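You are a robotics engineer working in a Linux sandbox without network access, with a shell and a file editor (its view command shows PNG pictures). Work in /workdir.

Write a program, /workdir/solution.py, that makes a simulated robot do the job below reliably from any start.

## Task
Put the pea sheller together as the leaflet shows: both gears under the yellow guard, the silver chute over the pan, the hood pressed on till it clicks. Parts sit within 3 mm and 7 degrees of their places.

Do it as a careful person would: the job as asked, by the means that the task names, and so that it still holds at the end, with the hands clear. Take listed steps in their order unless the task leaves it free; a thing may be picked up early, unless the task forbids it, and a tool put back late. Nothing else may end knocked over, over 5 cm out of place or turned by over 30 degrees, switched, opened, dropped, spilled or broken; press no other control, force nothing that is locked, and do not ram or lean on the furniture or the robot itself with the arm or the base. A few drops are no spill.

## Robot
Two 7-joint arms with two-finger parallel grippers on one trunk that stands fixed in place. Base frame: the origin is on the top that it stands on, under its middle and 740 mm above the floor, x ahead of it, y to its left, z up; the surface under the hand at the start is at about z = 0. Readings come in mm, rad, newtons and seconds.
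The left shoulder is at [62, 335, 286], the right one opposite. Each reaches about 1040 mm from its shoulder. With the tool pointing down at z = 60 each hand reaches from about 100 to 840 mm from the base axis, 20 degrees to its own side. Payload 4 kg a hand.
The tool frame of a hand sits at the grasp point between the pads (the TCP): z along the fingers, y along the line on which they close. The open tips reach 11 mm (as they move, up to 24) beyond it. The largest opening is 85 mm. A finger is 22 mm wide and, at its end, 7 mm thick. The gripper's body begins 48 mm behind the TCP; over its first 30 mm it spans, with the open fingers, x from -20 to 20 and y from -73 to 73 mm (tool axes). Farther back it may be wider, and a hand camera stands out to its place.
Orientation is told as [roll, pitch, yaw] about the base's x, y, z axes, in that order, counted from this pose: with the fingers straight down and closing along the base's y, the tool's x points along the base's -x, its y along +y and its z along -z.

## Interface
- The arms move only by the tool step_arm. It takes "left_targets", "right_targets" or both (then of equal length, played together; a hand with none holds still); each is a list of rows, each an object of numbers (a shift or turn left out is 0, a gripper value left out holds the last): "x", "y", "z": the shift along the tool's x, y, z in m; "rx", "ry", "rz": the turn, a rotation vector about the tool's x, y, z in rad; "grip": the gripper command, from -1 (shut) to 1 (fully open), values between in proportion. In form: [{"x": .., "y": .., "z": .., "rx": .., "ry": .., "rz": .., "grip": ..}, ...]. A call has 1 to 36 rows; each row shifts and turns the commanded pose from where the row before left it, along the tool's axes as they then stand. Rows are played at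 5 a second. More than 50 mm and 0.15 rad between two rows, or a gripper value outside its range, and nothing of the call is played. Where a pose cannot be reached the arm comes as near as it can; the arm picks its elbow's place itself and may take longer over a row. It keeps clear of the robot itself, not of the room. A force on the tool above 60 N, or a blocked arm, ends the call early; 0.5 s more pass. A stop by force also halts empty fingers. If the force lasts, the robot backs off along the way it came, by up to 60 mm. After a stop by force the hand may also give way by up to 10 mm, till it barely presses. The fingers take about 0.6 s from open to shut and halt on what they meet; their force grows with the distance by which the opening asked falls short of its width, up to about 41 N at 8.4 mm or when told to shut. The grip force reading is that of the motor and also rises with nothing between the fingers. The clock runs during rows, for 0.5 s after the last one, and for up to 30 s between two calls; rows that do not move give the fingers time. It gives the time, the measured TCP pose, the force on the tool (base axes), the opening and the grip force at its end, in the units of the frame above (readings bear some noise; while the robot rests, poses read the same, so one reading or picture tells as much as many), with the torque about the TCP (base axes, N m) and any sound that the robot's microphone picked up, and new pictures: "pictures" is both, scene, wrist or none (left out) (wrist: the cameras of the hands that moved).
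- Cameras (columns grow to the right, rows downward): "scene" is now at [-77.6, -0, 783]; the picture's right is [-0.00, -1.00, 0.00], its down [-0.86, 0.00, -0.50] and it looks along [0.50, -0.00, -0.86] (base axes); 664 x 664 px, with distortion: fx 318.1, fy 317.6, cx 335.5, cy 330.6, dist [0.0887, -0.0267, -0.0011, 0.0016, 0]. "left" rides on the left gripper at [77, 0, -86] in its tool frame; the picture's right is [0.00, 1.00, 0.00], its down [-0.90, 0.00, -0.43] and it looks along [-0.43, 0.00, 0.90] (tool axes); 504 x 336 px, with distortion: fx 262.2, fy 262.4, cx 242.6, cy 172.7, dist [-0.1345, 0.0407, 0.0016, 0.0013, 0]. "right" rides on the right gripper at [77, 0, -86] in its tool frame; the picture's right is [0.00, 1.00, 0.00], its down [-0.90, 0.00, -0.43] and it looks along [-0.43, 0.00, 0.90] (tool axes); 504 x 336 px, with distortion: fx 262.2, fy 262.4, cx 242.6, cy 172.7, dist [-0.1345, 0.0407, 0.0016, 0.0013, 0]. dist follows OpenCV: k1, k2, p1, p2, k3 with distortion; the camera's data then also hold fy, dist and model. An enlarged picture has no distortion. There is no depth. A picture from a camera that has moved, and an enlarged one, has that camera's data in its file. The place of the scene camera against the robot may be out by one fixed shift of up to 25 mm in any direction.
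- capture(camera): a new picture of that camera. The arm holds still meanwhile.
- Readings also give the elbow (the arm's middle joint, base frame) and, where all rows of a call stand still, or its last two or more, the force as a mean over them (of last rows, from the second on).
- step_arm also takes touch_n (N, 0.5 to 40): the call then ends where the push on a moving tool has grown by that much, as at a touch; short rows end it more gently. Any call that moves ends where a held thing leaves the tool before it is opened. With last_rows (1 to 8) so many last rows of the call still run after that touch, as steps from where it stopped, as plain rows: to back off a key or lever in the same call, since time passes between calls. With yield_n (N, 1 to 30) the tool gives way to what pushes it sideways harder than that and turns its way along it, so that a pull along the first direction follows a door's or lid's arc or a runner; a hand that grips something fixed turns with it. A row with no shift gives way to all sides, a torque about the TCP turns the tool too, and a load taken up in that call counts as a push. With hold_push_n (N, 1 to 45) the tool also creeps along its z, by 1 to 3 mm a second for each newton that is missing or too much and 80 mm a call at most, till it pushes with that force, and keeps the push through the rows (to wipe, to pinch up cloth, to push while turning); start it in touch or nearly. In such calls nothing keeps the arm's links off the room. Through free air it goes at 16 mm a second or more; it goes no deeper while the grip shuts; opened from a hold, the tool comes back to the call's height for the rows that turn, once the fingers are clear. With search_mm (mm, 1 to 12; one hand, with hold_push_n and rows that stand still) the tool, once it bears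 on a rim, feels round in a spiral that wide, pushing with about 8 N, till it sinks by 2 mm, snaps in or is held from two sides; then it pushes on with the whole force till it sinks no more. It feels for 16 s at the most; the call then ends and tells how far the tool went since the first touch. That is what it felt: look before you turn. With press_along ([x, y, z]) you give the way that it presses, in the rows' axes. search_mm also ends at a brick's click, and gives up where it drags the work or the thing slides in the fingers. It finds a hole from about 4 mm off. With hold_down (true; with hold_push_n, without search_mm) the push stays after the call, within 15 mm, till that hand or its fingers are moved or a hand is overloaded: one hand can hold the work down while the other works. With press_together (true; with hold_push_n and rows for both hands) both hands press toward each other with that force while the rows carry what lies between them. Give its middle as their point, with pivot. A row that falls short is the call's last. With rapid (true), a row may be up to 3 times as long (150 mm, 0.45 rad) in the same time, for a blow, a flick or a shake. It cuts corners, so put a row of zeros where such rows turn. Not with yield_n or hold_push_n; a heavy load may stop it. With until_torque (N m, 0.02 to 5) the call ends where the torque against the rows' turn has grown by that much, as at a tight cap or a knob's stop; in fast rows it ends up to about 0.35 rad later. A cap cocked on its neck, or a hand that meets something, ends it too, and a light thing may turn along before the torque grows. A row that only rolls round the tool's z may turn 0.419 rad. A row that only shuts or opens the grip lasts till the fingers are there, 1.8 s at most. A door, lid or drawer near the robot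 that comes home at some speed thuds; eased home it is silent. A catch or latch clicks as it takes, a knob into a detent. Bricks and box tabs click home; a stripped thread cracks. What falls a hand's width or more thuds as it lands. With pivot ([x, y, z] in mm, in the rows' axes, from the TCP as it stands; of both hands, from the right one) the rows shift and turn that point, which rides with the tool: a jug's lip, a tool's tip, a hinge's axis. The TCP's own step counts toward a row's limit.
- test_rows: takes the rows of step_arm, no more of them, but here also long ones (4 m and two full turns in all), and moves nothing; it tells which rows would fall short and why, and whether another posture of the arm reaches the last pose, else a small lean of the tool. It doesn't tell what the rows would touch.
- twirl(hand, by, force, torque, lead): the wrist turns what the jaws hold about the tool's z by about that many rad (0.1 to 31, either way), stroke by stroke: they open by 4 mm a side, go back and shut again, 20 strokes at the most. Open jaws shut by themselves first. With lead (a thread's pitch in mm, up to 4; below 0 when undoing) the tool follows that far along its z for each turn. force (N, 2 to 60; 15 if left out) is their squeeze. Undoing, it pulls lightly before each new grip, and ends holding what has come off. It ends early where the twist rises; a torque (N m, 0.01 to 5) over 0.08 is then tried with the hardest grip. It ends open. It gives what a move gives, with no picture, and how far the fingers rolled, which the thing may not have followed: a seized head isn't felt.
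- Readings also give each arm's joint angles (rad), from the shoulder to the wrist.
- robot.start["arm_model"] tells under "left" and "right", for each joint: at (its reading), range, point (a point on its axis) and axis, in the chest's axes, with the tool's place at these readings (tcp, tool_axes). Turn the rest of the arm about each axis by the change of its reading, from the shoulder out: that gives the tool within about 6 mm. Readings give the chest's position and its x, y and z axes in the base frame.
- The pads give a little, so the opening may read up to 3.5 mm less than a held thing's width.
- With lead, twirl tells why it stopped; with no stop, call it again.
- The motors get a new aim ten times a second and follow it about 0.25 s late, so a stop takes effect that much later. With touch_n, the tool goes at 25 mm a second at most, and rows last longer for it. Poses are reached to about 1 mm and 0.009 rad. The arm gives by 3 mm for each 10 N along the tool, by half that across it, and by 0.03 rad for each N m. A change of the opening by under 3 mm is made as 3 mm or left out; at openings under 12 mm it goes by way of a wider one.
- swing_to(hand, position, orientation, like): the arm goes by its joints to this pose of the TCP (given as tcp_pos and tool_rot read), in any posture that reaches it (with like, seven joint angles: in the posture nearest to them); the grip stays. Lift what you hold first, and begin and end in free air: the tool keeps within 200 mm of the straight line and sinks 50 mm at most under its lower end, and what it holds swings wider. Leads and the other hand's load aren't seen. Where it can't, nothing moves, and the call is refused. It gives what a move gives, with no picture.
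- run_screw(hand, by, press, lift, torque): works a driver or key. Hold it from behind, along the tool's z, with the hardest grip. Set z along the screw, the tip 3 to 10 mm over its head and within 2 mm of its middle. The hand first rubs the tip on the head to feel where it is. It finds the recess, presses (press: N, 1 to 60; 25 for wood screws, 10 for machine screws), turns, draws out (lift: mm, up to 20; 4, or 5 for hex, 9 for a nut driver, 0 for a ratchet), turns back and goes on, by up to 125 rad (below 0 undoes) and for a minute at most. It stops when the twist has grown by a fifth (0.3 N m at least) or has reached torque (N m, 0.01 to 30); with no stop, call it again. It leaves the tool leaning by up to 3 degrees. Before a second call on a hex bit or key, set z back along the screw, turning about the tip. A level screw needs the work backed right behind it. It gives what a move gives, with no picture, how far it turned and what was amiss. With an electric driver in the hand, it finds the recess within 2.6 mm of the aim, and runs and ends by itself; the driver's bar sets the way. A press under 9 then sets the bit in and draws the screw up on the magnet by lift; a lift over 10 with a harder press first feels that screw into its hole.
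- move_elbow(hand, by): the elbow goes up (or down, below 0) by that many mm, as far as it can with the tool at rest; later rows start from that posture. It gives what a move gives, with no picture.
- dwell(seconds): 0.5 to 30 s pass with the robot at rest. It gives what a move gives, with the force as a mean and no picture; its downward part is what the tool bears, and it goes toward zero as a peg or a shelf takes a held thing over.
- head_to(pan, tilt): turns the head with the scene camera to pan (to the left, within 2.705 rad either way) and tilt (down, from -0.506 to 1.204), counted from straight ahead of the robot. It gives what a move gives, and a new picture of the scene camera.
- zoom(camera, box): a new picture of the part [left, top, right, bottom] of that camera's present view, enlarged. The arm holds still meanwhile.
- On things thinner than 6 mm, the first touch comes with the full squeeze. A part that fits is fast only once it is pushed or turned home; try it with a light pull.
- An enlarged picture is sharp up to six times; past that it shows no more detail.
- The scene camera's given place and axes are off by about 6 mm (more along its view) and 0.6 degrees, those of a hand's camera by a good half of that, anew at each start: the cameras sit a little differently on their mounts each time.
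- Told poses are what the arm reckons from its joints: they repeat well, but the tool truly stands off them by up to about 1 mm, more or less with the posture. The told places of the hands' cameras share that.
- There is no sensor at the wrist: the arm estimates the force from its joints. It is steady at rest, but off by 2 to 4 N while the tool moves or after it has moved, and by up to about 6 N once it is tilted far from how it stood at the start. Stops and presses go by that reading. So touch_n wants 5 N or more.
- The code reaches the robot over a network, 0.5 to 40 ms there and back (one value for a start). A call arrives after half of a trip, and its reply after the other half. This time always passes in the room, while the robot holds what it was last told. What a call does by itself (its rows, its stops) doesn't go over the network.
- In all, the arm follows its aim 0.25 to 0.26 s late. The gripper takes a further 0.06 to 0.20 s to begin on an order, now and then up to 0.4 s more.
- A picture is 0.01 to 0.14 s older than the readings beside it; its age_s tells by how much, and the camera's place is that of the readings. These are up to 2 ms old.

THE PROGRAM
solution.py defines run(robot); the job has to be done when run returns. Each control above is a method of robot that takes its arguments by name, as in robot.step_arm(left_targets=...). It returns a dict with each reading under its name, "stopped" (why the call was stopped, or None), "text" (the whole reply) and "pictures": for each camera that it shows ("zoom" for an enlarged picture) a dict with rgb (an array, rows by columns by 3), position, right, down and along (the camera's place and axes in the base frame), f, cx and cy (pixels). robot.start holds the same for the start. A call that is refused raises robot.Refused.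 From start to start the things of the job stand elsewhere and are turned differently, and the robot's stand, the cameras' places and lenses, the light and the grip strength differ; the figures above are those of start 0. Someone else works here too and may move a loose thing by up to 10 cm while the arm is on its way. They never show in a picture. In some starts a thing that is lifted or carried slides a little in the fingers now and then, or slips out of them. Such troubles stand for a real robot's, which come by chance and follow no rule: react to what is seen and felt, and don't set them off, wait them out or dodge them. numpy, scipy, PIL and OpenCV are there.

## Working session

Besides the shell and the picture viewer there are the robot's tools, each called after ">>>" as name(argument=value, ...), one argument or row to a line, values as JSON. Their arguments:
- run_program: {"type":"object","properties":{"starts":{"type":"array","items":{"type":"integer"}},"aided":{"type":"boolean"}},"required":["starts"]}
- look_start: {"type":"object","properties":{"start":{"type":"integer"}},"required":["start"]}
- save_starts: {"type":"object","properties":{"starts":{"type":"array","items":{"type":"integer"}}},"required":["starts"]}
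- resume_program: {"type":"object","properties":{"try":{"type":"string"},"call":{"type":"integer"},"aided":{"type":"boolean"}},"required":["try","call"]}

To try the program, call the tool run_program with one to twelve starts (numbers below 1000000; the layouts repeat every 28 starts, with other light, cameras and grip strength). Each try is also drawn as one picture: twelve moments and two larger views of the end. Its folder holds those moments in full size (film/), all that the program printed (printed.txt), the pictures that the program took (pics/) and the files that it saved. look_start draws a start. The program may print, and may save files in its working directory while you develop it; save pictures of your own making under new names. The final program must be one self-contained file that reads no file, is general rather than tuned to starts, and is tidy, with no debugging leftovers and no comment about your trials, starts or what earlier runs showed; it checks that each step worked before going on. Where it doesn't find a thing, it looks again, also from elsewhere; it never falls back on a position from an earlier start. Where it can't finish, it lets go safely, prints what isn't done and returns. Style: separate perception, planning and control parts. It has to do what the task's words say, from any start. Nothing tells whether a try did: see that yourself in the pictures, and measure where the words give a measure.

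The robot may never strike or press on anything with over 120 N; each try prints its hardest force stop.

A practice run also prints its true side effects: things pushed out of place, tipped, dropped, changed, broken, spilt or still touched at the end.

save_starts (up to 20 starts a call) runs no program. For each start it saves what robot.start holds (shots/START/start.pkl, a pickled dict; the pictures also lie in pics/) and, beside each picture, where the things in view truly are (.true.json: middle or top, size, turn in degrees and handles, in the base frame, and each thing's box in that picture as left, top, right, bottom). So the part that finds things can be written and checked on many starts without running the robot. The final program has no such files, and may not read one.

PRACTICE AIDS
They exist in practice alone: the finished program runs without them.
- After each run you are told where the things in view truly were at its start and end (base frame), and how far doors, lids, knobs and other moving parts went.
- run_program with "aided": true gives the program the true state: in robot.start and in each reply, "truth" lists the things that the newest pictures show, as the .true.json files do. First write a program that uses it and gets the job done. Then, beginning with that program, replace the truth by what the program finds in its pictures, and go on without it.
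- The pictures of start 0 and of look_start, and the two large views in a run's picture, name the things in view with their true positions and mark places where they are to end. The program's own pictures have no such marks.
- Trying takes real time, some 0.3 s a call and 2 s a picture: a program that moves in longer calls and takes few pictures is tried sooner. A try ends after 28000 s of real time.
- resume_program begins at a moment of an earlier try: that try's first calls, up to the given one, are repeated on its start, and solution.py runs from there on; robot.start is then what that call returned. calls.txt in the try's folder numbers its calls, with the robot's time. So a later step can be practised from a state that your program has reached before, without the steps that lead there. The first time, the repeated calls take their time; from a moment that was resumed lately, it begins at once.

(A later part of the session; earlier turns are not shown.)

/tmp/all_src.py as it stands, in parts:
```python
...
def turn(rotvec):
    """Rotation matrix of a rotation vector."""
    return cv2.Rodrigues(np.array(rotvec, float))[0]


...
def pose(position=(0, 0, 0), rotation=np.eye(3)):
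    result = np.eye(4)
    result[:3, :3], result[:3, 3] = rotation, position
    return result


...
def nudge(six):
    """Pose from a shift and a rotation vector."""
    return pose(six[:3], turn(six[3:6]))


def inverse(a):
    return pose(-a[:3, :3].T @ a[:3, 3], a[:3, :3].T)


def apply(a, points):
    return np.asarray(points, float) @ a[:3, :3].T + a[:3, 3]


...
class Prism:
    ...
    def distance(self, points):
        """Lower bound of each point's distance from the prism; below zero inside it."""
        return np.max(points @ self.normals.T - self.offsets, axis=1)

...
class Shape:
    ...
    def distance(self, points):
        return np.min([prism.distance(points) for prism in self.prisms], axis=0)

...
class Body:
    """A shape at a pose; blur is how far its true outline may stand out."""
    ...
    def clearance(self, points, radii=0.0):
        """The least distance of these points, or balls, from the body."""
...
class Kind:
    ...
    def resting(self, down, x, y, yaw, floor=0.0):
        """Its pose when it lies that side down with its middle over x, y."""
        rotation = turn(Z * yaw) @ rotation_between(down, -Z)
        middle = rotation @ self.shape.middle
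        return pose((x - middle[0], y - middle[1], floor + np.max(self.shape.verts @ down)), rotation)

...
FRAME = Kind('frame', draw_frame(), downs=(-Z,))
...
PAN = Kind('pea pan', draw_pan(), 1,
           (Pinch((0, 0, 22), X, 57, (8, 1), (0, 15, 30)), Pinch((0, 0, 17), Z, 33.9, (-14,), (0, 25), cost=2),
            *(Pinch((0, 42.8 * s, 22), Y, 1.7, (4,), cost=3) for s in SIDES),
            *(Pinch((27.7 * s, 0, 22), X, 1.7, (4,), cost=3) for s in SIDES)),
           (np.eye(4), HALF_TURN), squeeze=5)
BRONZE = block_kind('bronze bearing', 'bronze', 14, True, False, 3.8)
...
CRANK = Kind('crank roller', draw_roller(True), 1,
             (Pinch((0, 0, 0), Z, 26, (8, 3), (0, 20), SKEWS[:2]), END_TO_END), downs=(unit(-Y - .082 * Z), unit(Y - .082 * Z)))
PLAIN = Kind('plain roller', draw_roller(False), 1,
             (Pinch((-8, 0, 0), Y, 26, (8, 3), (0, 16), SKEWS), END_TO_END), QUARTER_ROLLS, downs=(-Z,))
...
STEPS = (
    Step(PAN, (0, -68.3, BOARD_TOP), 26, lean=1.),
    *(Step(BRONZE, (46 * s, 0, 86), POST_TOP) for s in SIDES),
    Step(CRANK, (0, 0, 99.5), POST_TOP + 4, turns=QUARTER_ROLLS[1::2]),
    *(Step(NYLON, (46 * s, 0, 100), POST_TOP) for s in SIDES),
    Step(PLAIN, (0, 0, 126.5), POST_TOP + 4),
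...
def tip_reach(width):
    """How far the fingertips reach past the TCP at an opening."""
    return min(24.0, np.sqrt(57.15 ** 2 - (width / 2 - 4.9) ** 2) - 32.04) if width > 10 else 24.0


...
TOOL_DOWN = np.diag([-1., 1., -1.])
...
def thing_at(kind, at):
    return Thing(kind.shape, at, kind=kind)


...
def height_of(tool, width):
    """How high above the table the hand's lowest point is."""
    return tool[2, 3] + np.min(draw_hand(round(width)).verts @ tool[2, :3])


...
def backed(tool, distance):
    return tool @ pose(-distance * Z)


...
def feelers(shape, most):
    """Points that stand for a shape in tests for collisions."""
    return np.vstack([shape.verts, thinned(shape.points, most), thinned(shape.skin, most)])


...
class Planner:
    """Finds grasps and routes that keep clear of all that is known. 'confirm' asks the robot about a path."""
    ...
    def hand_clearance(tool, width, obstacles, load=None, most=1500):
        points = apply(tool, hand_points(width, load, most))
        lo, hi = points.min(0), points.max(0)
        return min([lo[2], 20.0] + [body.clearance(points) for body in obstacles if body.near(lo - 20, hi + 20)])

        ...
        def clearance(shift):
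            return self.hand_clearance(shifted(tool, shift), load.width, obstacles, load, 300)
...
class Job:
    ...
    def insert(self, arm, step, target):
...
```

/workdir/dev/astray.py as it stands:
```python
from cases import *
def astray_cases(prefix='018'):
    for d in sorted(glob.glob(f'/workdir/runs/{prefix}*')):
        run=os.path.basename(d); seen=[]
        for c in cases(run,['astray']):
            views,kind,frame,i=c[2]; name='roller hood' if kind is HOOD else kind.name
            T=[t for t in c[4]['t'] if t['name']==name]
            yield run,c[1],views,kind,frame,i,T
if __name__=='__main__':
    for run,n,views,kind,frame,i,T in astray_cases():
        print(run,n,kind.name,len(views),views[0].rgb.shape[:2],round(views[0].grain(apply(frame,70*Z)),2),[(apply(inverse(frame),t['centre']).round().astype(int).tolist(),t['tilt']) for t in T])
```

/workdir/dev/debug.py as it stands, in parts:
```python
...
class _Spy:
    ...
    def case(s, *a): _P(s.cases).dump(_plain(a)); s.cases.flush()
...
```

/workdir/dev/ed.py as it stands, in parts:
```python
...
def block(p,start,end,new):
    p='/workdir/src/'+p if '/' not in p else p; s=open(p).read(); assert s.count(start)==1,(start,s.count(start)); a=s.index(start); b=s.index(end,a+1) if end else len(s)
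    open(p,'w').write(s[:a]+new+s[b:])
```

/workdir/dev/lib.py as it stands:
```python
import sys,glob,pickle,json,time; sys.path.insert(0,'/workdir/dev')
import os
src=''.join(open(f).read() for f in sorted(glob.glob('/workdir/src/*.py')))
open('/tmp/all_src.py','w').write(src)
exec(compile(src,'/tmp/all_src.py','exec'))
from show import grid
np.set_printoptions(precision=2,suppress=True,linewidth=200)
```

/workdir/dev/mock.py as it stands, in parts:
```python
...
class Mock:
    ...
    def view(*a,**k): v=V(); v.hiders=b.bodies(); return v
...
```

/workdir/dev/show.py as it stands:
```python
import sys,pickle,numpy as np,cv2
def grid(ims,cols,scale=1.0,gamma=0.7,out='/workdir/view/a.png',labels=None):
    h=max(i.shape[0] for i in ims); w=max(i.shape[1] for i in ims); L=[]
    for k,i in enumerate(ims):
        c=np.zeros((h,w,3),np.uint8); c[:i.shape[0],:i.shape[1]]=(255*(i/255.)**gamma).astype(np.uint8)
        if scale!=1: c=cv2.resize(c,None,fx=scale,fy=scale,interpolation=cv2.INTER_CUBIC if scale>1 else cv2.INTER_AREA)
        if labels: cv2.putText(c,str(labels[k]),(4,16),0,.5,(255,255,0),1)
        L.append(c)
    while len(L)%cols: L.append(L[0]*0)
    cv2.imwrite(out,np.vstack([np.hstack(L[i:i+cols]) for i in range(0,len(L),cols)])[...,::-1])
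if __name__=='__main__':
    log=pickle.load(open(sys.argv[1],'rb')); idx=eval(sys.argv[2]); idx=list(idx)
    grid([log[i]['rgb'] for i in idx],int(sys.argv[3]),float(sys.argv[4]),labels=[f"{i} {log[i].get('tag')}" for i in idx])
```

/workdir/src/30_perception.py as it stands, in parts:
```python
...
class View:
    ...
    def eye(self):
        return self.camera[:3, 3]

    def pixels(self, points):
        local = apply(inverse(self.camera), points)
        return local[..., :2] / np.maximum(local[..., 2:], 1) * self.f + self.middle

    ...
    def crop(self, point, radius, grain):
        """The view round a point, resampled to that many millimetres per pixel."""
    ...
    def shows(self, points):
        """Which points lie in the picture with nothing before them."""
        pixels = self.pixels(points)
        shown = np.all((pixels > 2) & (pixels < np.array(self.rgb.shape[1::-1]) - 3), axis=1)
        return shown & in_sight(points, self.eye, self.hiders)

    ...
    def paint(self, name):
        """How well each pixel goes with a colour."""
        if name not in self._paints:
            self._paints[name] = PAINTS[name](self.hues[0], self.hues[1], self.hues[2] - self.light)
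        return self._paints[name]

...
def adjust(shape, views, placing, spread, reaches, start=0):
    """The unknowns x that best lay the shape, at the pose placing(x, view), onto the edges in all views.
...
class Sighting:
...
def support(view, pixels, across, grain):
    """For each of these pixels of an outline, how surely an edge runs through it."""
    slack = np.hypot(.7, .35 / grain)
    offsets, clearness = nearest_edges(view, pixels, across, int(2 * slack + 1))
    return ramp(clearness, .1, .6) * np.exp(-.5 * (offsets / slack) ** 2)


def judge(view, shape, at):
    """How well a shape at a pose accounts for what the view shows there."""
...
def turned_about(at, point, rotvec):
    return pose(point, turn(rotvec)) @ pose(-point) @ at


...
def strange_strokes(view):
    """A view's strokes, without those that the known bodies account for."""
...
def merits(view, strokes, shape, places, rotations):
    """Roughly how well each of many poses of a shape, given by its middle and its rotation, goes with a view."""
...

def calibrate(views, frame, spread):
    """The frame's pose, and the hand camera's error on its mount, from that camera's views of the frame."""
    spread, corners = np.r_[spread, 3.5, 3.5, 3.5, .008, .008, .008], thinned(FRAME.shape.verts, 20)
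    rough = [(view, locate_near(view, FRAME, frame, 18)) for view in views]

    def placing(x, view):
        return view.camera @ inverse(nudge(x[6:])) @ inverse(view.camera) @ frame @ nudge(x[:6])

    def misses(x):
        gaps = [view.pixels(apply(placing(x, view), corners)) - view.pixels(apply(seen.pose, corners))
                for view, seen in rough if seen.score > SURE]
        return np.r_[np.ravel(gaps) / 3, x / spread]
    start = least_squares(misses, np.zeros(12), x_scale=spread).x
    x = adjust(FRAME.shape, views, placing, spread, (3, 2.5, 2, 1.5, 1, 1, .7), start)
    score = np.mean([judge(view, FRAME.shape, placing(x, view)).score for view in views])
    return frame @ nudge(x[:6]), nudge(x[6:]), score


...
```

View /workdir/view/a.png

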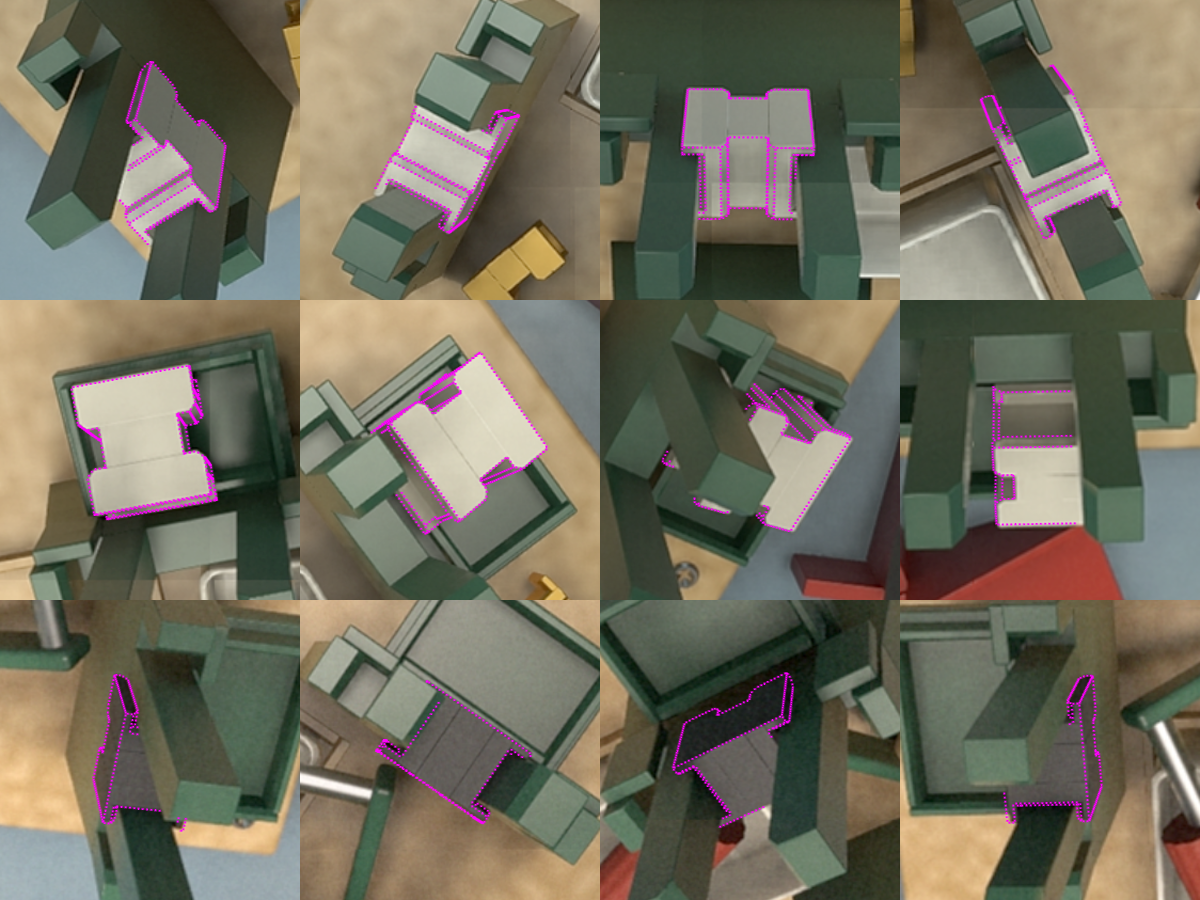

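```bash
cd /workdir; export OMP_NUM_THREADS=1 OPENBLAS_NUM_THREADS=1; python - <<'E'
import sys; sys.path.insert(0,'dev'); from ed import *
block('30_perception.py','def calibrate(views, frame, spread):','    """The frame\'s pose, and','''def best_apart(places, merit, cell, each, most):
    """The indices of the most deserving places, up to 'each' from any one cell of a grid."""
    order = np.argsort(-merit)
    cells = np.unique(np.round(places[order] / cell), axis=0, return_inverse=True)[1].ravel()
    grouped = np.argsort(cells, kind='stable')
    rank = np.empty_like(grouped)
    rank[grouped] = np.arange(len(cells)) - np.searchsorted(cells[grouped], cells[grouped])
    return order[rank < each][:most]


class Dragnet:
    """A search in several views for a part that may lie in any way, on or in the bodies round a point.
    Many poses are drawn by lot, and the best are varied again and again in finer and finer pictures."""

    def __init__(self, views, kind, centre, bodies, lots):
        self.views, self.kind, self.centre, self.bodies, self.lots = views, kind, centre, bodies, lots
        self.shape = PLAIN.shape if kind is CRANK else kind.shape
        self.size = np.linalg.norm(self.shape.verts - self.shape.middle, axis=1).max()

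    def seeds(self, patches):
        """Places close to a support where the views show edges in the part's colour, and each view's say there."""
        places = self.centre + self.lots.uniform((-150, -150, -70), (150, 150, 110), (100000, 3))
        room = np.min([places[:, 2]] + [body.shape.distance(apply(inverse(body.pose), places))
                                        for body in self.bodies], axis=0)
        places = places[(room > 4) & (room < .8 * self.size)]
        say = np.array([.15 + .85 * view.shows(places) for view in self.views])
        say, votes = say / np.maximum(say.sum(axis=0), 2), 0
        for (patch, strokes), weight in zip(patches, say):
            blur = functools.partial(cv2.GaussianBlur, ksize=(0, 0), sigmaX=.3 * self.size / patch.grain(self.centre))
            likely = blur(patch.paint(self.shape.paint) * blur(strokes.max(axis=0).astype(np.float32)))
            votes += weight * likely[tuple(np.clip(patch.pixels(places), 0, len(likely) - 1).astype(int).T[::-1])]
        chosen = np.repeat(best_apart(places, votes, .7 * self.size, 3, 1500), 30)
        return places[chosen], say[:, chosen]

    def attitudes(self, count):
        """Rotations, of which half are those of a part that lies on a level support."""
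        level = np.array([self.kind.resting(down, 0, 0, yaw)[:3, :3]
                          for down in self.kind.downs for yaw in np.arange(48) * np.pi / 24])
        rotations = Rotation.from_quat(self.lots.normal(size=(count, 4))).as_matrix()
        rotations[::2] = self.lots.choice(level, len(rotations[::2]))
        return rotations

    def guesses(self):
        """Some likely poses, in many different places."""
        places = None
        for grain, each, most, noise in ((min(self.size / 16, 2.4), 50, 1500, .3), (min(self.size / 22, 1.8), 10, 300, .18),
                                         (min(self.size / 32, 1.3), 3, 75, .08)):
            crops = [view.crop(self.centre, 170, grain) for view in self.views]
            patches = [(patch, strange_strokes(patch)) for patch in crops]

            def merit_of(at, turned, weights):
                return sum(weight * merits(*patch, self.shape, at, turned) for patch, weight in zip(patches, weights))
            if places is None:
                places, say = self.seeds(patches)
                rotations = self.attitudes(len(places))
            kept = best_apart(places, merit_of(places, rotations, say), self.size, each, most)
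            places, rotations, say, brood = places[kept], rotations[kept], say[:, kept], min(60, 9000 // most)
            for _ in range(4):
                steps = self.lots.normal(0, noise, (len(kept), brood, 6)) * np.linspace(0, 1, brood)[:, None]
                steps = steps.reshape(-1, 6)
                places = np.repeat(places, brood, axis=0) + steps[:, :3] * self.size / 2
                rotations = Rotation.from_rotvec(steps[:, 3:]).as_matrix() @ np.repeat(rotations, brood, axis=0)
                merit = merit_of(places, rotations, np.repeat(say, brood, axis=1))
                best = merit.reshape(-1, brood).argmax(axis=1) + brood * np.arange(len(kept))
                places, rotations, merit = places[best], rotations[best], merit[best]
        return [pose(places[k] - rotations[k] @ self.shape.middle, rotations[k])
                for k in best_apart(places, merit, self.size, 2, 36)]

    def judged(self, shape, at):
        seen = [judge(view, shape, at) for view in self.views]
        shown = np.array([one.shown for one in seen])
        return Sighting(at, shown @ [one.score for one in seen] / max(shown.sum(), 1.2), shown.mean())

    def fitted(self, shape, guess):
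        pivot = pose(apply(guess, shape.middle))
        rest = inverse(pivot) @ guess
        x = adjust(shape, self.views, lambda x, _: pivot @ nudge(x) @ rest, (5, 5, 5, .2, .2, .2), (2.5, 2, 1.6, 1.3, 1))
        return self.judged(shape, pivot @ nudge(x) @ rest)

    def haul(self, hunches=()):
        """The best sighting. 'Hunches' are poses that are worth a try in any case."""
        shape = self.kind.shape
        found = max((self.fitted(self.shape, guess) for guess in (*self.guesses(), *hunches)), key=score_of).pose
        turns = [np.eye(4)] + [turned_about(np.eye(4), self.shape.middle, axis * np.pi) for axis in (X, Y, Z)]
        if self.kind is CRANK:
            turns = sorted((way @ pose(rotation=turn(X * roll)) for way in turns[::3] for roll in np.arange(0, 6.3, .1)),
                           key=lambda way: -self.judged(shape, found @ way).score)[:4]
        return max((self.fitted(shape, found @ way) for way in turns), key=score_of)


def calibrate(views, frame, spread):
''')
E
cat > dev/try_astray.py <<'E'
from astray import *
from lib import *
if __name__=='__main__':
    ims=[]; sel=eval(sys.argv[1])
    for k,(run,n,views,kind,frame,i,T) in enumerate(astray_cases()):
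        if k not in sel: continue
        centre=apply(frame,72*Z); near=[t for t in T if np.abs(np.array(t['centre'])-centre)[:2].max()<170]
        t0=time.process_time(); print(k,run[9:],kind.name[:6],end=' ')
        s=Dragnet(views,kind,centre,views[0].hiders[1:],np.random.default_rng(0)).haul(); c=apply(s.pose,kind.shape.centre)
        V=apply(s.pose,kind.shape.verts); bc=(V.min(0)+V.max(0))/2
        t=min(near,key=lambda t:np.linalg.norm(t['centre']-c)) if near else None
        print('-> %.2f shown %.2f'%(s.score,s.shown),'at',apply(inverse(frame),c).round(),'err',min(np.linalg.norm(c-t['centre']),np.linalg.norm(bc-t['centre'])).round(1) if t else None,'tilt %.0f'%np.degrees(np.arccos(s.pose[2,2])),t and t['tilt'],'%.0fs'%(time.process_time()-t0),flush=True)
        ims.append((k,s.pose,s.score))
    pickle.dump(ims,open(f'/tmp/ims{sys.argv[2]}.pkl','wb'))
E
cd dev; (python try_astray.py "range(0,57,2)" a > /tmp/a.txt 2>&1 & python try_astray.py "range(1,57,2)" b > /tmp/b.txt 2>&1; wait); cat /tmp/a.txt /tmp/b.txt | sort -n | cut -c1-150
```

```text
0 1 bronze -> 0.76 shown 0.96 at [-46.  -1. 147.] err 1.3 tilt 21 21 12s
1 1 bronze -> 0.75 shown 0.95 at [-46.  -1. 146.] err 0.8 tilt 21 21 11s
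2 1 nylon  -> 0.69 shown 0.82 at [-10.  32.  29.] err 1.4 tilt 90 90 12s
3 1 nylon  -> 0.66 shown 1.00 at [-18. 100.  10.] err 0.7 tilt 90 90 12s
4 1 plain  -> 0.33 shown 0.43 at [ 65. -29. 205.] err None tilt 94 None 9s
5 14 crank  -> 0.71 shown 0.83 at [20.  1. 66.] err 1.4 tilt 1 0 13s
6 14 nylon  -> 0.43 shown 0.34 at [ -16. -103.   20.] err 266.1 tilt 116 0 11s
7 14 nylon  -> 0.76 shown 0.94 at [-13. -86.  37.] err 0.5 tilt 89 90 12s
8 14 plain  -> 0.80 shown 0.89 at [ -4.   7. 115.] err 0.9 tilt 10 75 8s
9 14 pressu -> 0.67 shown 0.96 at [ 12. -75.  37.] err 1.2 tilt 90 90 11s
10 2 feed c -> 0.36 shown 0.58 at [154. -97.  20.] err 8.0 tilt 34 25 11s
11 2 gear g -> 0.81 shown 0.84 at [-75. -80.  56.] err 0.9 tilt 0 0 11s
12 2 hood -> 0.38 shown 0.85 at [ 20.  34. 136.] err 6.8 tilt 39 40 11s
13 20 bronze -> 0.80 shown 0.61 at [-156.  -72.    7.] err 1.8 tilt 1 0 11s
14 20 bronze -> 0.85 shown 0.61 at [-156.  -72.    7.] err 1.8 tilt 0 0 11s
15 20 crank  -> 0.75 shown 0.87 at [ 51.   3. 125.] err 0.9 tilt 21 21 12s
16 20 nylon  -> 0.33 shown 0.83 at [ 73. -91.  31.] err 88.9 tilt 85 0 11s
17 20 nylon  -> 0.85 shown 0.71 at [ 46.  -0. 100.] err 1.1 tilt 180 0 11s
18 22 plain  -> 0.75 shown 0.93 at [ -5.   1. 134.] err 1.6 tilt 171 49 9s
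19 22 pressu -> 0.76 shown 0.96 at [-63.   4. 146.] err 1.7 tilt 101 102 11s
20 22 pressu -> 0.43 shown 0.82 at [-69.  -0. 128.] err 20.2 tilt 102 102 11s
21 22 hull c -> 0.34 shown 0.84 at [ -0.  -5. 132.] err None tilt 101 None 10s
22 22 feed c -> 0.28 shown 0.47 at [-12. -58.  23.] err None tilt 60 None 10s
23 34 pea pa -> 0.83 shown 0.83 at [ 2. 31. 35.] err 0.6 tilt 1 0 10s
24 34 bronze -> 0.79 shown 0.95 at [-73.  59.  25.] err 1.1 tilt 0 0 11s
25 34 bronze -> 0.78 shown 0.95 at [-73.  59.  26.] err 1.3 tilt 1 0 10s
26 34 crank  -> 0.74 shown 0.90 at [25. 55. 35.] err 1.8 tilt 29 29 12s
27 34 nylon  -> 0.45 shown 0.37 at [146. 141.  43.] err 264.6 tilt 82 90 10s
28 47 bronze -> 0.27 shown 0.26 at [ 51. -13.  42.] err None tilt 83 None 11s
29 47 bronze -> 0.19 shown 0.46 at [-74.  34.  64.] err None tilt 88 None 11s
30 47 nylon  -> 0.79 shown 0.83 at [-10.   5.  31.] err 0.2 tilt 180 0 11s
31 47 nylon  -> 0.78 shown 0.83 at [-10.   5.  31.] err 0.1 tilt 180 0 12s
32 47 plain  -> 0.79 shown 0.88 at [ 8.  7. 89.] err 1.2 tilt 151 150 8s
33 57 bronze -> 0.84 shown 0.55 at [-99. 125.   7.] err 0.9 tilt 0 0 10s
34 57 bronze -> 0.83 shown 0.58 at [-99. 124.   7.] err 0.5 tilt 0 0 10s
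35 57 crank  -> 0.72 shown 0.79 at [ 79. 123.  14.] err 1.8 tilt 74 73 12s
36 57 nylon  -> 0.39 shown 0.92 at [101.  92.  30.] err 219.9 tilt 114 0 10s
37 57 nylon  -> 0.72 shown 0.89 at [ 3. 48. 32.] err None tilt 180 None 10s
38 61 nylon  -> 0.86 shown 1.00 at [ 12. 148.  13.] err 1.8 tilt 179 0 11s
39 61 nylon  -> 0.85 shown 1.00 at [ 12. 148.  13.] err 1.8 tilt 1 0 10s
40 61 plain  -> 0.80 shown 0.96 at [ 18.  -0. 149.] err 1.0 tilt 40 117 8s
41 61 pressu -> 0.37 shown 0.94 at [-42.  -4. 142.] err None tilt 83 None 10s
42 61 pressu -> 0.35 shown 0.86 at [-63.   6. 125.] err None tilt 83 None 10s
43 66 pea pa -> 0.66 shown 0.63 at [  65. -162.   38.] err 1.8 tilt 90 90 9s
44 66 bronze -> 0.69 shown 0.98 at [-3. -1. 28.] err 0.7 tilt 90 90 10s
45 66 bronze -> 0.77 shown 0.67 at [155.  12.   8.] err None tilt 179 None 10s
46 66 crank  -> 0.44 shown 0.84 at [15. -3. 67.] err None tilt 5 None 12s
47 66 nylon  -> 0.35 shown 0.37 at [-65.  -9.  72.] err None tilt 123 None 11s
48 7 bronze -> 0.75 shown 0.68 at [-129.   35.   10.] err 1.2 tilt 90 90 11s
49 7 crank  -> 0.67 shown 0.68 at [-30. -64.  61.] err 48.3 tilt 103 58 14s
50 7 plain  -> 0.70 shown 0.92 at [  1. -77.  56.] err None tilt 99 None 9s
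51 7 pressu -> 0.49 shown 0.58 at [-47.   0. 106.] err 10.3 tilt 8 0 11s
52 7 pressu -> 0.75 shown 0.96 at [ 46.   1. 148.] err 0.2 tilt 37 36 10s
53 73 nylon  -> 0.30 shown 0.60 at [  13. -100.   18.] err None tilt 101 None 12s
54 73 nylon  -> 0.27 shown 0.53 at [ 13. -94.  19.] err None tilt 74 None 12s
55 73 plain  -> 0.76 shown 0.94 at [67. 65. 31.] err None tilt 175 None 8s
56 73 pressu -> 0.25 shown 0.26 at [-110.  140.   13.] err None tilt 68 None 10s
```

```bash
cd /workdir/dev; cat mock.py; cat odd.py odd.sh; cat replay.py
```

```text
from lib import *
import lib, traceback
from colours2 import KN,truth_pose
LAY=pickle.load(open('/workdir/dev/layouts.pkl','rb'))
class Mock:
    class Refused(Exception): pass
    def __init__(s,n,st=None):
        s.start=st or pickle.load(open(f'/workdir/shots/{n}/start.pkl','rb')); s.arms={h:Arm(h,s.start) for h in HANDS}; s.t=0; s.calls=0; s.tests=0; s.swings=0; s.job=None; s.minclear=99
        for a in s.arms.values(): a.tool=a.chain.forward(a.joints)[0]
    def reply(s):
        r=dict(stopped=None,text='',t=s.t)
        for h,a in s.arms.items():
            r.update({h+'_tcp_pos':a.tool[:3,3],h+'_tool_rot':Rotation.from_matrix(a.tool[:3,:3]@TOOL_DOWN.T).as_euler('xyz'),h+'_joint angles':a.joints,h+'_gripper_width':a.width,h+'_force':[0,0,0],h+'_grip_force':0})
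        return r
    def step_arm(s,left_targets=None,right_targets=None,**kw):
        s.calls+=1; n=0
        for h,rows in (('left',left_targets),('right',right_targets)):
            a=s.arms[h]; T=a.tool; assert rows is None or 0<len(rows)<=36; n=max(n,len(rows or []))
            for r in rows or []:
                d=np.array([r.get(k,0) for k in('x','y','z','rx','ry','rz')])*[1000,1000,1000,1,1,1]
                assert np.linalg.norm(d[:3])<=50 and np.linalg.norm(d[3:])<=.15,d
                if 'grip' in r: a.width=(r['grip']+1)*42.5; a.width=max(a.width,getattr(s,'block',0)); s.t+=.4
                if np.abs(d).max()>0:
                    T=T@nudge(d); q=a.chain.follow(a.joints,T)
                    if q is None: print('   MOCK: out of reach',h,a.joints,T[:3,3])
                    else: a.joints,a.tool=q,T
        s.t+=.2*n+.5
        return s.reply()
    def swing_to(s,hand,position,orientation,like):
        a=s.arms[hand]; s.swings+=1; a.joints=np.array(like); a.tool=a.chain.forward(a.joints)[0]; s.t+=5; return s.reply()
    def test_rows(s,**kw): s.tests+=1; return dict(text='every row is in reach')
def real_state(n):
    """the latest real survey of a layout"""
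    from cases import _load
    for f in sorted(glob.glob('/workdir/runs/*/state0.pkl'),reverse=True):
        if int(f.split('start')[1].split('/')[0])%28==n: return next(_load(f)),pickle.load(open(f.replace('state0','start'),'rb'))
    return None,None
def resurvey(n):
    """state of the latest real run of a layout, with the survey done anew by the present code"""
    f=f'/tmp/resurvey{n}.pkl'
    from cases import _load
    if os.path.exists(f): return next(_load(f))
def install(job,rob,n,verbose):
    L=LAY[n]; b=job.bench; sc=job.scout; S=resurvey(n) or real_state(n)[0]
    def find_frame():
        sc.overview(); b.frame=Body(FRAME.shape,S[1].pose if S else planar(*L['frame'])); b.ground+=list(apply(b.frame.pose,FRAME.shape.prisms[0].verts)[:,:2])
        lt=[t for t in L['things'] if t['name']=='leaflet']; l=L['leaflet']
        if S: b.loose+=[t for t in S[2] if t.kind is LEAFLET]
        elif lt: b.loose.append(Thing(LEAFLET.shape,planar(*lt[0]['centre'][:2],np.radians(lt[0]['yaw'])),6,LEAFLET))
        else: b.loose.append(Thing(LEAFLET.shape,planar(*l[:2,3],yaw_of(l)) if l is not None and l[1,3]>150 and n!=24 else planar(*((570,-385,-1.57) if n==7 else (818,280,.1) if n==24 else (740,330,0))),6,LEAFLET))
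        return True
    def survey():
        sc.overview()
        if len(b.loose)<3 and not b.seated:
            for t in (S[2] if S else []):
                if t.kind is not LEAFLET: b.add(t.kind,t.pose)
            for t in L['things']:
                if KN[t['name']] in PARTS and (not S or (b.missing(KN[t['name']]) and all(np.linalg.norm(x.centre-t['centre'])>15 for x in b.loose))): b.add(KN[t['name']],truth_pose(t))
            for r in L['rest'] if not S else []: b.add(REST,r)
    sc.find_frame=find_frame; sc.survey=survey; sc.search=lambda *a:None
    class V: pass
    def view(*a,**k): v=V(); v.hiders=b.bodies(); return v
    sc.cameras.overview=sc.cameras.close_up=view
    lib.locate_near=lambda v,k,at,r:Sighting(at,1,1); lib.calibrate=lambda v,f,s:(f,np.eye(4),1); lib.likelihood=lambda k,s:s.score; lib.locate_lying=lambda *a:Sighting(np.eye(4))
    lib.locate_held=lambda v,k,t,g:Sighting(t@g,1,1); lib.refine=lambda v,s,g,*a:Sighting(g,1,1); lib.locate_seated=lambda v,k,at:Sighting(at,1,1)
    job.rig.press=lambda a,n:setattr(job.rig,'heard','snap')
    pick=job.pick
    def p2(tr):
        rob.block=tr.grasp.pinch.width; t=tr.thing.pose@tr.grasp.closing
        job.log.append(f"{tr.thing.kind.name[:5]}:{tr.arm.name[0]}{np.degrees(lean_of(t)):.0f}"+('' if not tr.laying else '*%.0f/%.0f'%(np.degrees(lean_of(tr.target@tr.grasp.held)),np.degrees(angle_between(tr.target,tr.laying.rest))))+(f"p{tr.thing.kind.pinches.index(tr.grasp.pinch)}" if tr.grasp.pinch is not tr.thing.kind.pinches[0] else '')+(f"s{angle_between(tr.grasp.held,tr.grasp.closing):.1f}" if angle_between(tr.grasp.held,tr.grasp.closing)>.05 else ''))
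        if verbose: print(job.log[-1],tr.opening,t[:3,3],tr.arm.joints,'t',rob.t,'cpu',time.process_time())
        pick(tr); rob.block=0
    job.pick=p2; job.log=[]
if __name__=='__main__':
  for n in eval(sys.argv[1]):
    rob=Mock(n,real_state(n)[1]); t0=time.process_time(); out=[]; J=lib.Job
    def mk(r):
        j=J(r); install(j,r,n,len(sys.argv)>2); rob.job=j; return j
    lib.Job=mk; lib.print=lambda *a:(out.append(' '.join(map(str,a))) or (len(sys.argv)>2 and print(*a))) if 'put together' not in str(a[0]) else None
    try: lib.run(rob)
    except Exception: out.append(traceback.format_exc()[-900:])
    lib.Job=J
    print(n,f'sim {rob.t:.0f} cpu {time.process_time()-t0:.0f} calls {rob.calls} tests {rob.tests} sw {rob.swings}',' '.join(rob.job.log),'|',*dict.fromkeys(out),flush=True)
"""each kind in each of its odd poses, at random places of the real layouts: can the mock job seat it?"""
from mock import *
from stress import make
for seed in eval(sys.argv[1]):
    rng=np.random.default_rng(seed); out=[]; lib.print=lambda *a:out.append(' '.join(map(str,a)))
    n=seed%28; rob=Mock(n,real_state(n)[1]); j=Job(rob); install(j,rob,n,False); j.prepare(); b=j.bench; res=[]
    fixed=[Body(HEAD_POST,np.eye(4))]+[a.foot for a in j.arms]
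    for i,step in enumerate(STEPS):
        t=b.known(step.kind)[0]; odd=[k for k,d in enumerate(t.kind.downs) if t.kind.readiness(d)<.99]
        twins=b.known(step.kind)[1:]
        if odd and STEPS[i-1].kind is not step.kind:
            k=odd[(seed//2+i)%len(odd)]
            for _ in range(200):
                c=t.centre[:2]+rng.normal(size=2)*50; at=t.kind.resting(t.kind.downs[k],*c,rng.random()*6.3); pts=apply(at,feelers(t.shape,600)); me=Body(t.shape,at)
                if b.within_table(c[None])[0]>-25 and all(o.clearance(pts)>3 and me.clearance(apply(o.pose,feelers(o.shape,300)))>3 for o in b.bodies(t)+fixed) and not b.on_board(me.centre): t.pose=at; b._outlines={}; break
            for x in twins: x.kind=Kind('x',x.shape,downs=(-Z,)); x.was=step.kind
            b.missing=lambda k:0; t1=time.process_time(); j.log.clear(); at=t.pose; state=lib._plain((0,b.frame,[x for x in b.loose if x not in twins],b.seated,np.array(b.ground)))
            try: j.persist(7,j.attempt,step); ok=True
            except Stuck as e: ok=False
            for x in twins: x.kind=x.was
            if not ok or len(j.log)>4: res.append(f"\n   {'ok' if ok else 'FAIL'} {step.kind.name} d{k} {apply(at,t.shape.centre).round()} {' '.join(x[6:] for x in j.log)} {out[-1][9:60] if out else ''}")
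            else: res.append(f'{step.kind.name[:3]}{k}:{len(j.log)}'+(f'({time.process_time()-t1:.0f}s)' if time.process_time()-t1>25 else ''))
            out.clear()
            if ok: continue
            f=open(f'/tmp/stress_{seed}_{i}.state','wb'); lib._P(f).dump(state); f.close()
            for a in j.arms: a.load=None; j.rig.settle(a)
            t=([x for x in b.known(step.kind) if x not in twins]+[None])[0]
        if t: b.take(t)
        b.seated.append(thing_at(step.kind,b.seat(step)))
    print(seed,*sorted(res,key=lambda s:s[0]=='\n'),flush=True)
export OMP_NUM_THREADS=1 OPENBLAS_NUM_THREADS=1; cd /workdir/dev; rm -f /tmp/stress_*
(python odd.py "list($1)[0::2]" > /tmp/a.txt 2>&1 & python odd.py "list($1)[1::2]" > /tmp/b.txt 2>&1; wait); cat /tmp/a.txt /tmp/b.txt
from cases import *
from t2 import calls
_load=lib._load
from mock import Mock
from why import topview
import collections
def replay(run,call=None,index=None):
    st=pickle.load(open(f'/workdir/runs/{run}/start.pkl','rb')); rob=Mock(0,st); job=lib.Job(rob); states=[]
    for f in glob.glob(f'/workdir/runs/{run}/state*.pkl'): states.append((int(f.split('state')[-1][:-4]),next(_load(f))))
    states.sort(key=lambda s:s[0]); S=[s for i,s in states if (i<=index if index is not None else s[0]<=call)]
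    if S:
        n,frame,job.bench.loose,job.bench.seated,ground,job.scout.cameras.errors=S[-1]; [a.correct(b) for a,b in zip(job.arms,job.scout.cameras.errors.pop('bias',np.zeros((2,3))))]; job.bench.frame,job.bench.ground=Body(frame.shape,frame.pose),list(ground); call=call or n
    else:
        c=cases(run,['calibrate'])[-1]; job.bench.frame=Body(FRAME.shape,c[3][0]); job.bench.ground+=list(apply(c[3][0],FRAME.shape.prisms[0].verts)[:,:2]); l=cases(run,['discover_leaflet'])[0][3]; job.bench.loose=[Thing(LEAFLET.shape,l,8,LEAFLET)]
    for k,name,kw,r in calls(run):
        if k<=call and 'left_tcp_pos' in r:
            for a in job.arms+list(rob.arms.values()): a.read(r); a.aim=a.tool
    return job
def explain(job,f):
    """why traces fail"""
    P=job.planner; C=collections.Counter(); o=P.trace
    def trace(arm,joints,way,obstacles,width=None,load=None,margin=0.):
        r=o(arm,joints,way,obstacles,width,load,margin)
        if r is None:
            why='?'
            for i,tool in enumerate([t for a,b in zip(way,way[1:]) for t in between(a,b,30,.15)]):
                q=arm.chain.follow(joints,tool)
                if q is None: why='reach q=%s'%joints.round(1); break
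                if arm.chain.slack(q)<.03<arm.chain.slack(joints): why='limit j%d'%(np.abs(q[:,None]-arm.chain.limits).min(1).argmin()+1); break
                if not P.limbs_clear(arm,q,obstacles): why='limbs '+('room' if not P.limbs_clear(arm,q,[]) else [getattr(getattr(b,'kind',None),'name','body') for b in obstacles if not P.limbs_clear(arm,q,[b])][0]); break
                if width is not None and P.hand_clearance(tool,width,obstacles+[arm.foot],load,150)<margin: why='hand '+([getattr(getattr(b,'kind',None),'name','body') for b in obstacles+[arm.foot] if P.hand_clearance(tool,width,[b],load,150)<margin]+['floor'])[0]; break
                joints=q
            C[arm.name[0],f'm{margin:.0f}',why if len(C)<12 else why.split(' q=')[0]]+=1
        else: C[arm.name[0],f'm{margin:.0f}','ok']+=1
        return r
    P.trace=trace
    for nm in('can_seat','opening_for','can_hold','carry','spots'):
        def mk(nm):
            oo=getattr(P,nm)
            def g(*a,**k):
                r=oo(*a,**k)
                if nm=='spots': r=list(itertools.islice(r,12))
                C[a[0].name[0],nm,bool(r)]+=1; return r
            setattr(P,nm,g)
        mk(nm)
    t0=time.process_time(); r=f(); print('  ->',bool(r),'%.1fs'%(time.process_time()-t0),'; '.join(f'{" ".join(map(str,k))}:{v}' for k,v in sorted(C.items(),key=str)))
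    for nm in('trace','can_seat','opening_for','can_hold','carry','spots'): delattr(P,nm)
    return r
```

```bash
cd /workdir/dev; export OMP_NUM_THREADS=1 OPENBLAS_NUM_THREADS=1; cat > t27.py <<'E'
"""which hand poses fit round a block between the cheeks?"""
from lib import *
frame=Body(FRAME.shape,np.eye(4)); pan=thing_at(PAN,pose(STEPS[0].seat)); obs=[frame,pan]
rng=np.random.default_rng(0); kind=BRONZE
for y in (-8,0,10,20,30,40):
  res=[]
  for trial in range(12):
    while 1:
        at=kind.resting(kind.downs[rng.integers(len(kind.downs))],rng.uniform(-25,25),y,rng.uniform(0,7),17.4); V=apply(at,feelers(kind.shape,100))
        if min(b.clearance(V) for b in obs)>0: break
    c=apply(at,kind.shape.middle); best=None
    for k in range(2500):
        lean=rng.uniform(0,1.25); bear=rng.choice([1,1,1,-1])*np.pi/2+rng.normal(0,.3); roll=rng.uniform(0,6.3)
        R=turn(Z*bear)@turn(Y*lean)@TOOL_DOWN@turn(Z*roll)
        cant=abs(R[2,1])
        if cant>.55: continue
        s=(V-c)@R[:,1]; w=np.ptp(s); op=w+8
        tips=c+R[:,2]*rng.uniform(1,7)+R[:,0]*rng.uniform(-6,6)
        tool=pose(tips-R[:,2]*tip_reach(w),R)
        if height_of(tool,w)<19: continue
        if all(Planner.hand_clearance(t,ww,obs,most=400)>1.5 for t,ww in ((tool,op),(tool,w),(backed(tool,25),op),(backed(tool,55),op))):
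            sq=np.abs(at[:3,:3].T@R[:,1]).max()
            if best is None or sq>best[0]: best=(sq,lean,cant,abs(R[0,1]))
    res.append('--' if best is None else '%d/l%d/c%d/x%.1f'%(np.degrees(np.arccos(best[0])),np.degrees(best[1]),np.degrees(np.arcsin(best[2])),best[3]))
  print(y,*res,flush=True)
E
time python t27.py
```

```text
-8 -- -- -- -- -- -- -- -- -- -- -- --
0 -- -- -- -- -- -- -- -- -- -- -- --
10 -- -- -- -- -- -- -- -- -- -- -- --
20 -- -- -- -- -- 17/l19/c17/x0.3 -- 30/l23/c19/x0.4 -- -- 30/l18/c17/x0.3 --
30 9/l63/c0/x1.0 -- -- 37/l18/c16/x0.0 -- -- -- -- -- -- -- --
40 16/l54/c0/x1.0 6/l7/c6/x0.3 5/l5/c5/x0.2 27/l4/c3/x0.1 2/l40/c0/x1.0 8/l60/c7/x0.9 12/l13/c12/x0.3 6/l15/c6/x0.9 17/l9/c7/x0.3 -- 0/l49/c0/x1.0 37/l6/c6/x0.1
real	1m14.643s
user	1m14.328s
sys	0m0.136s
```

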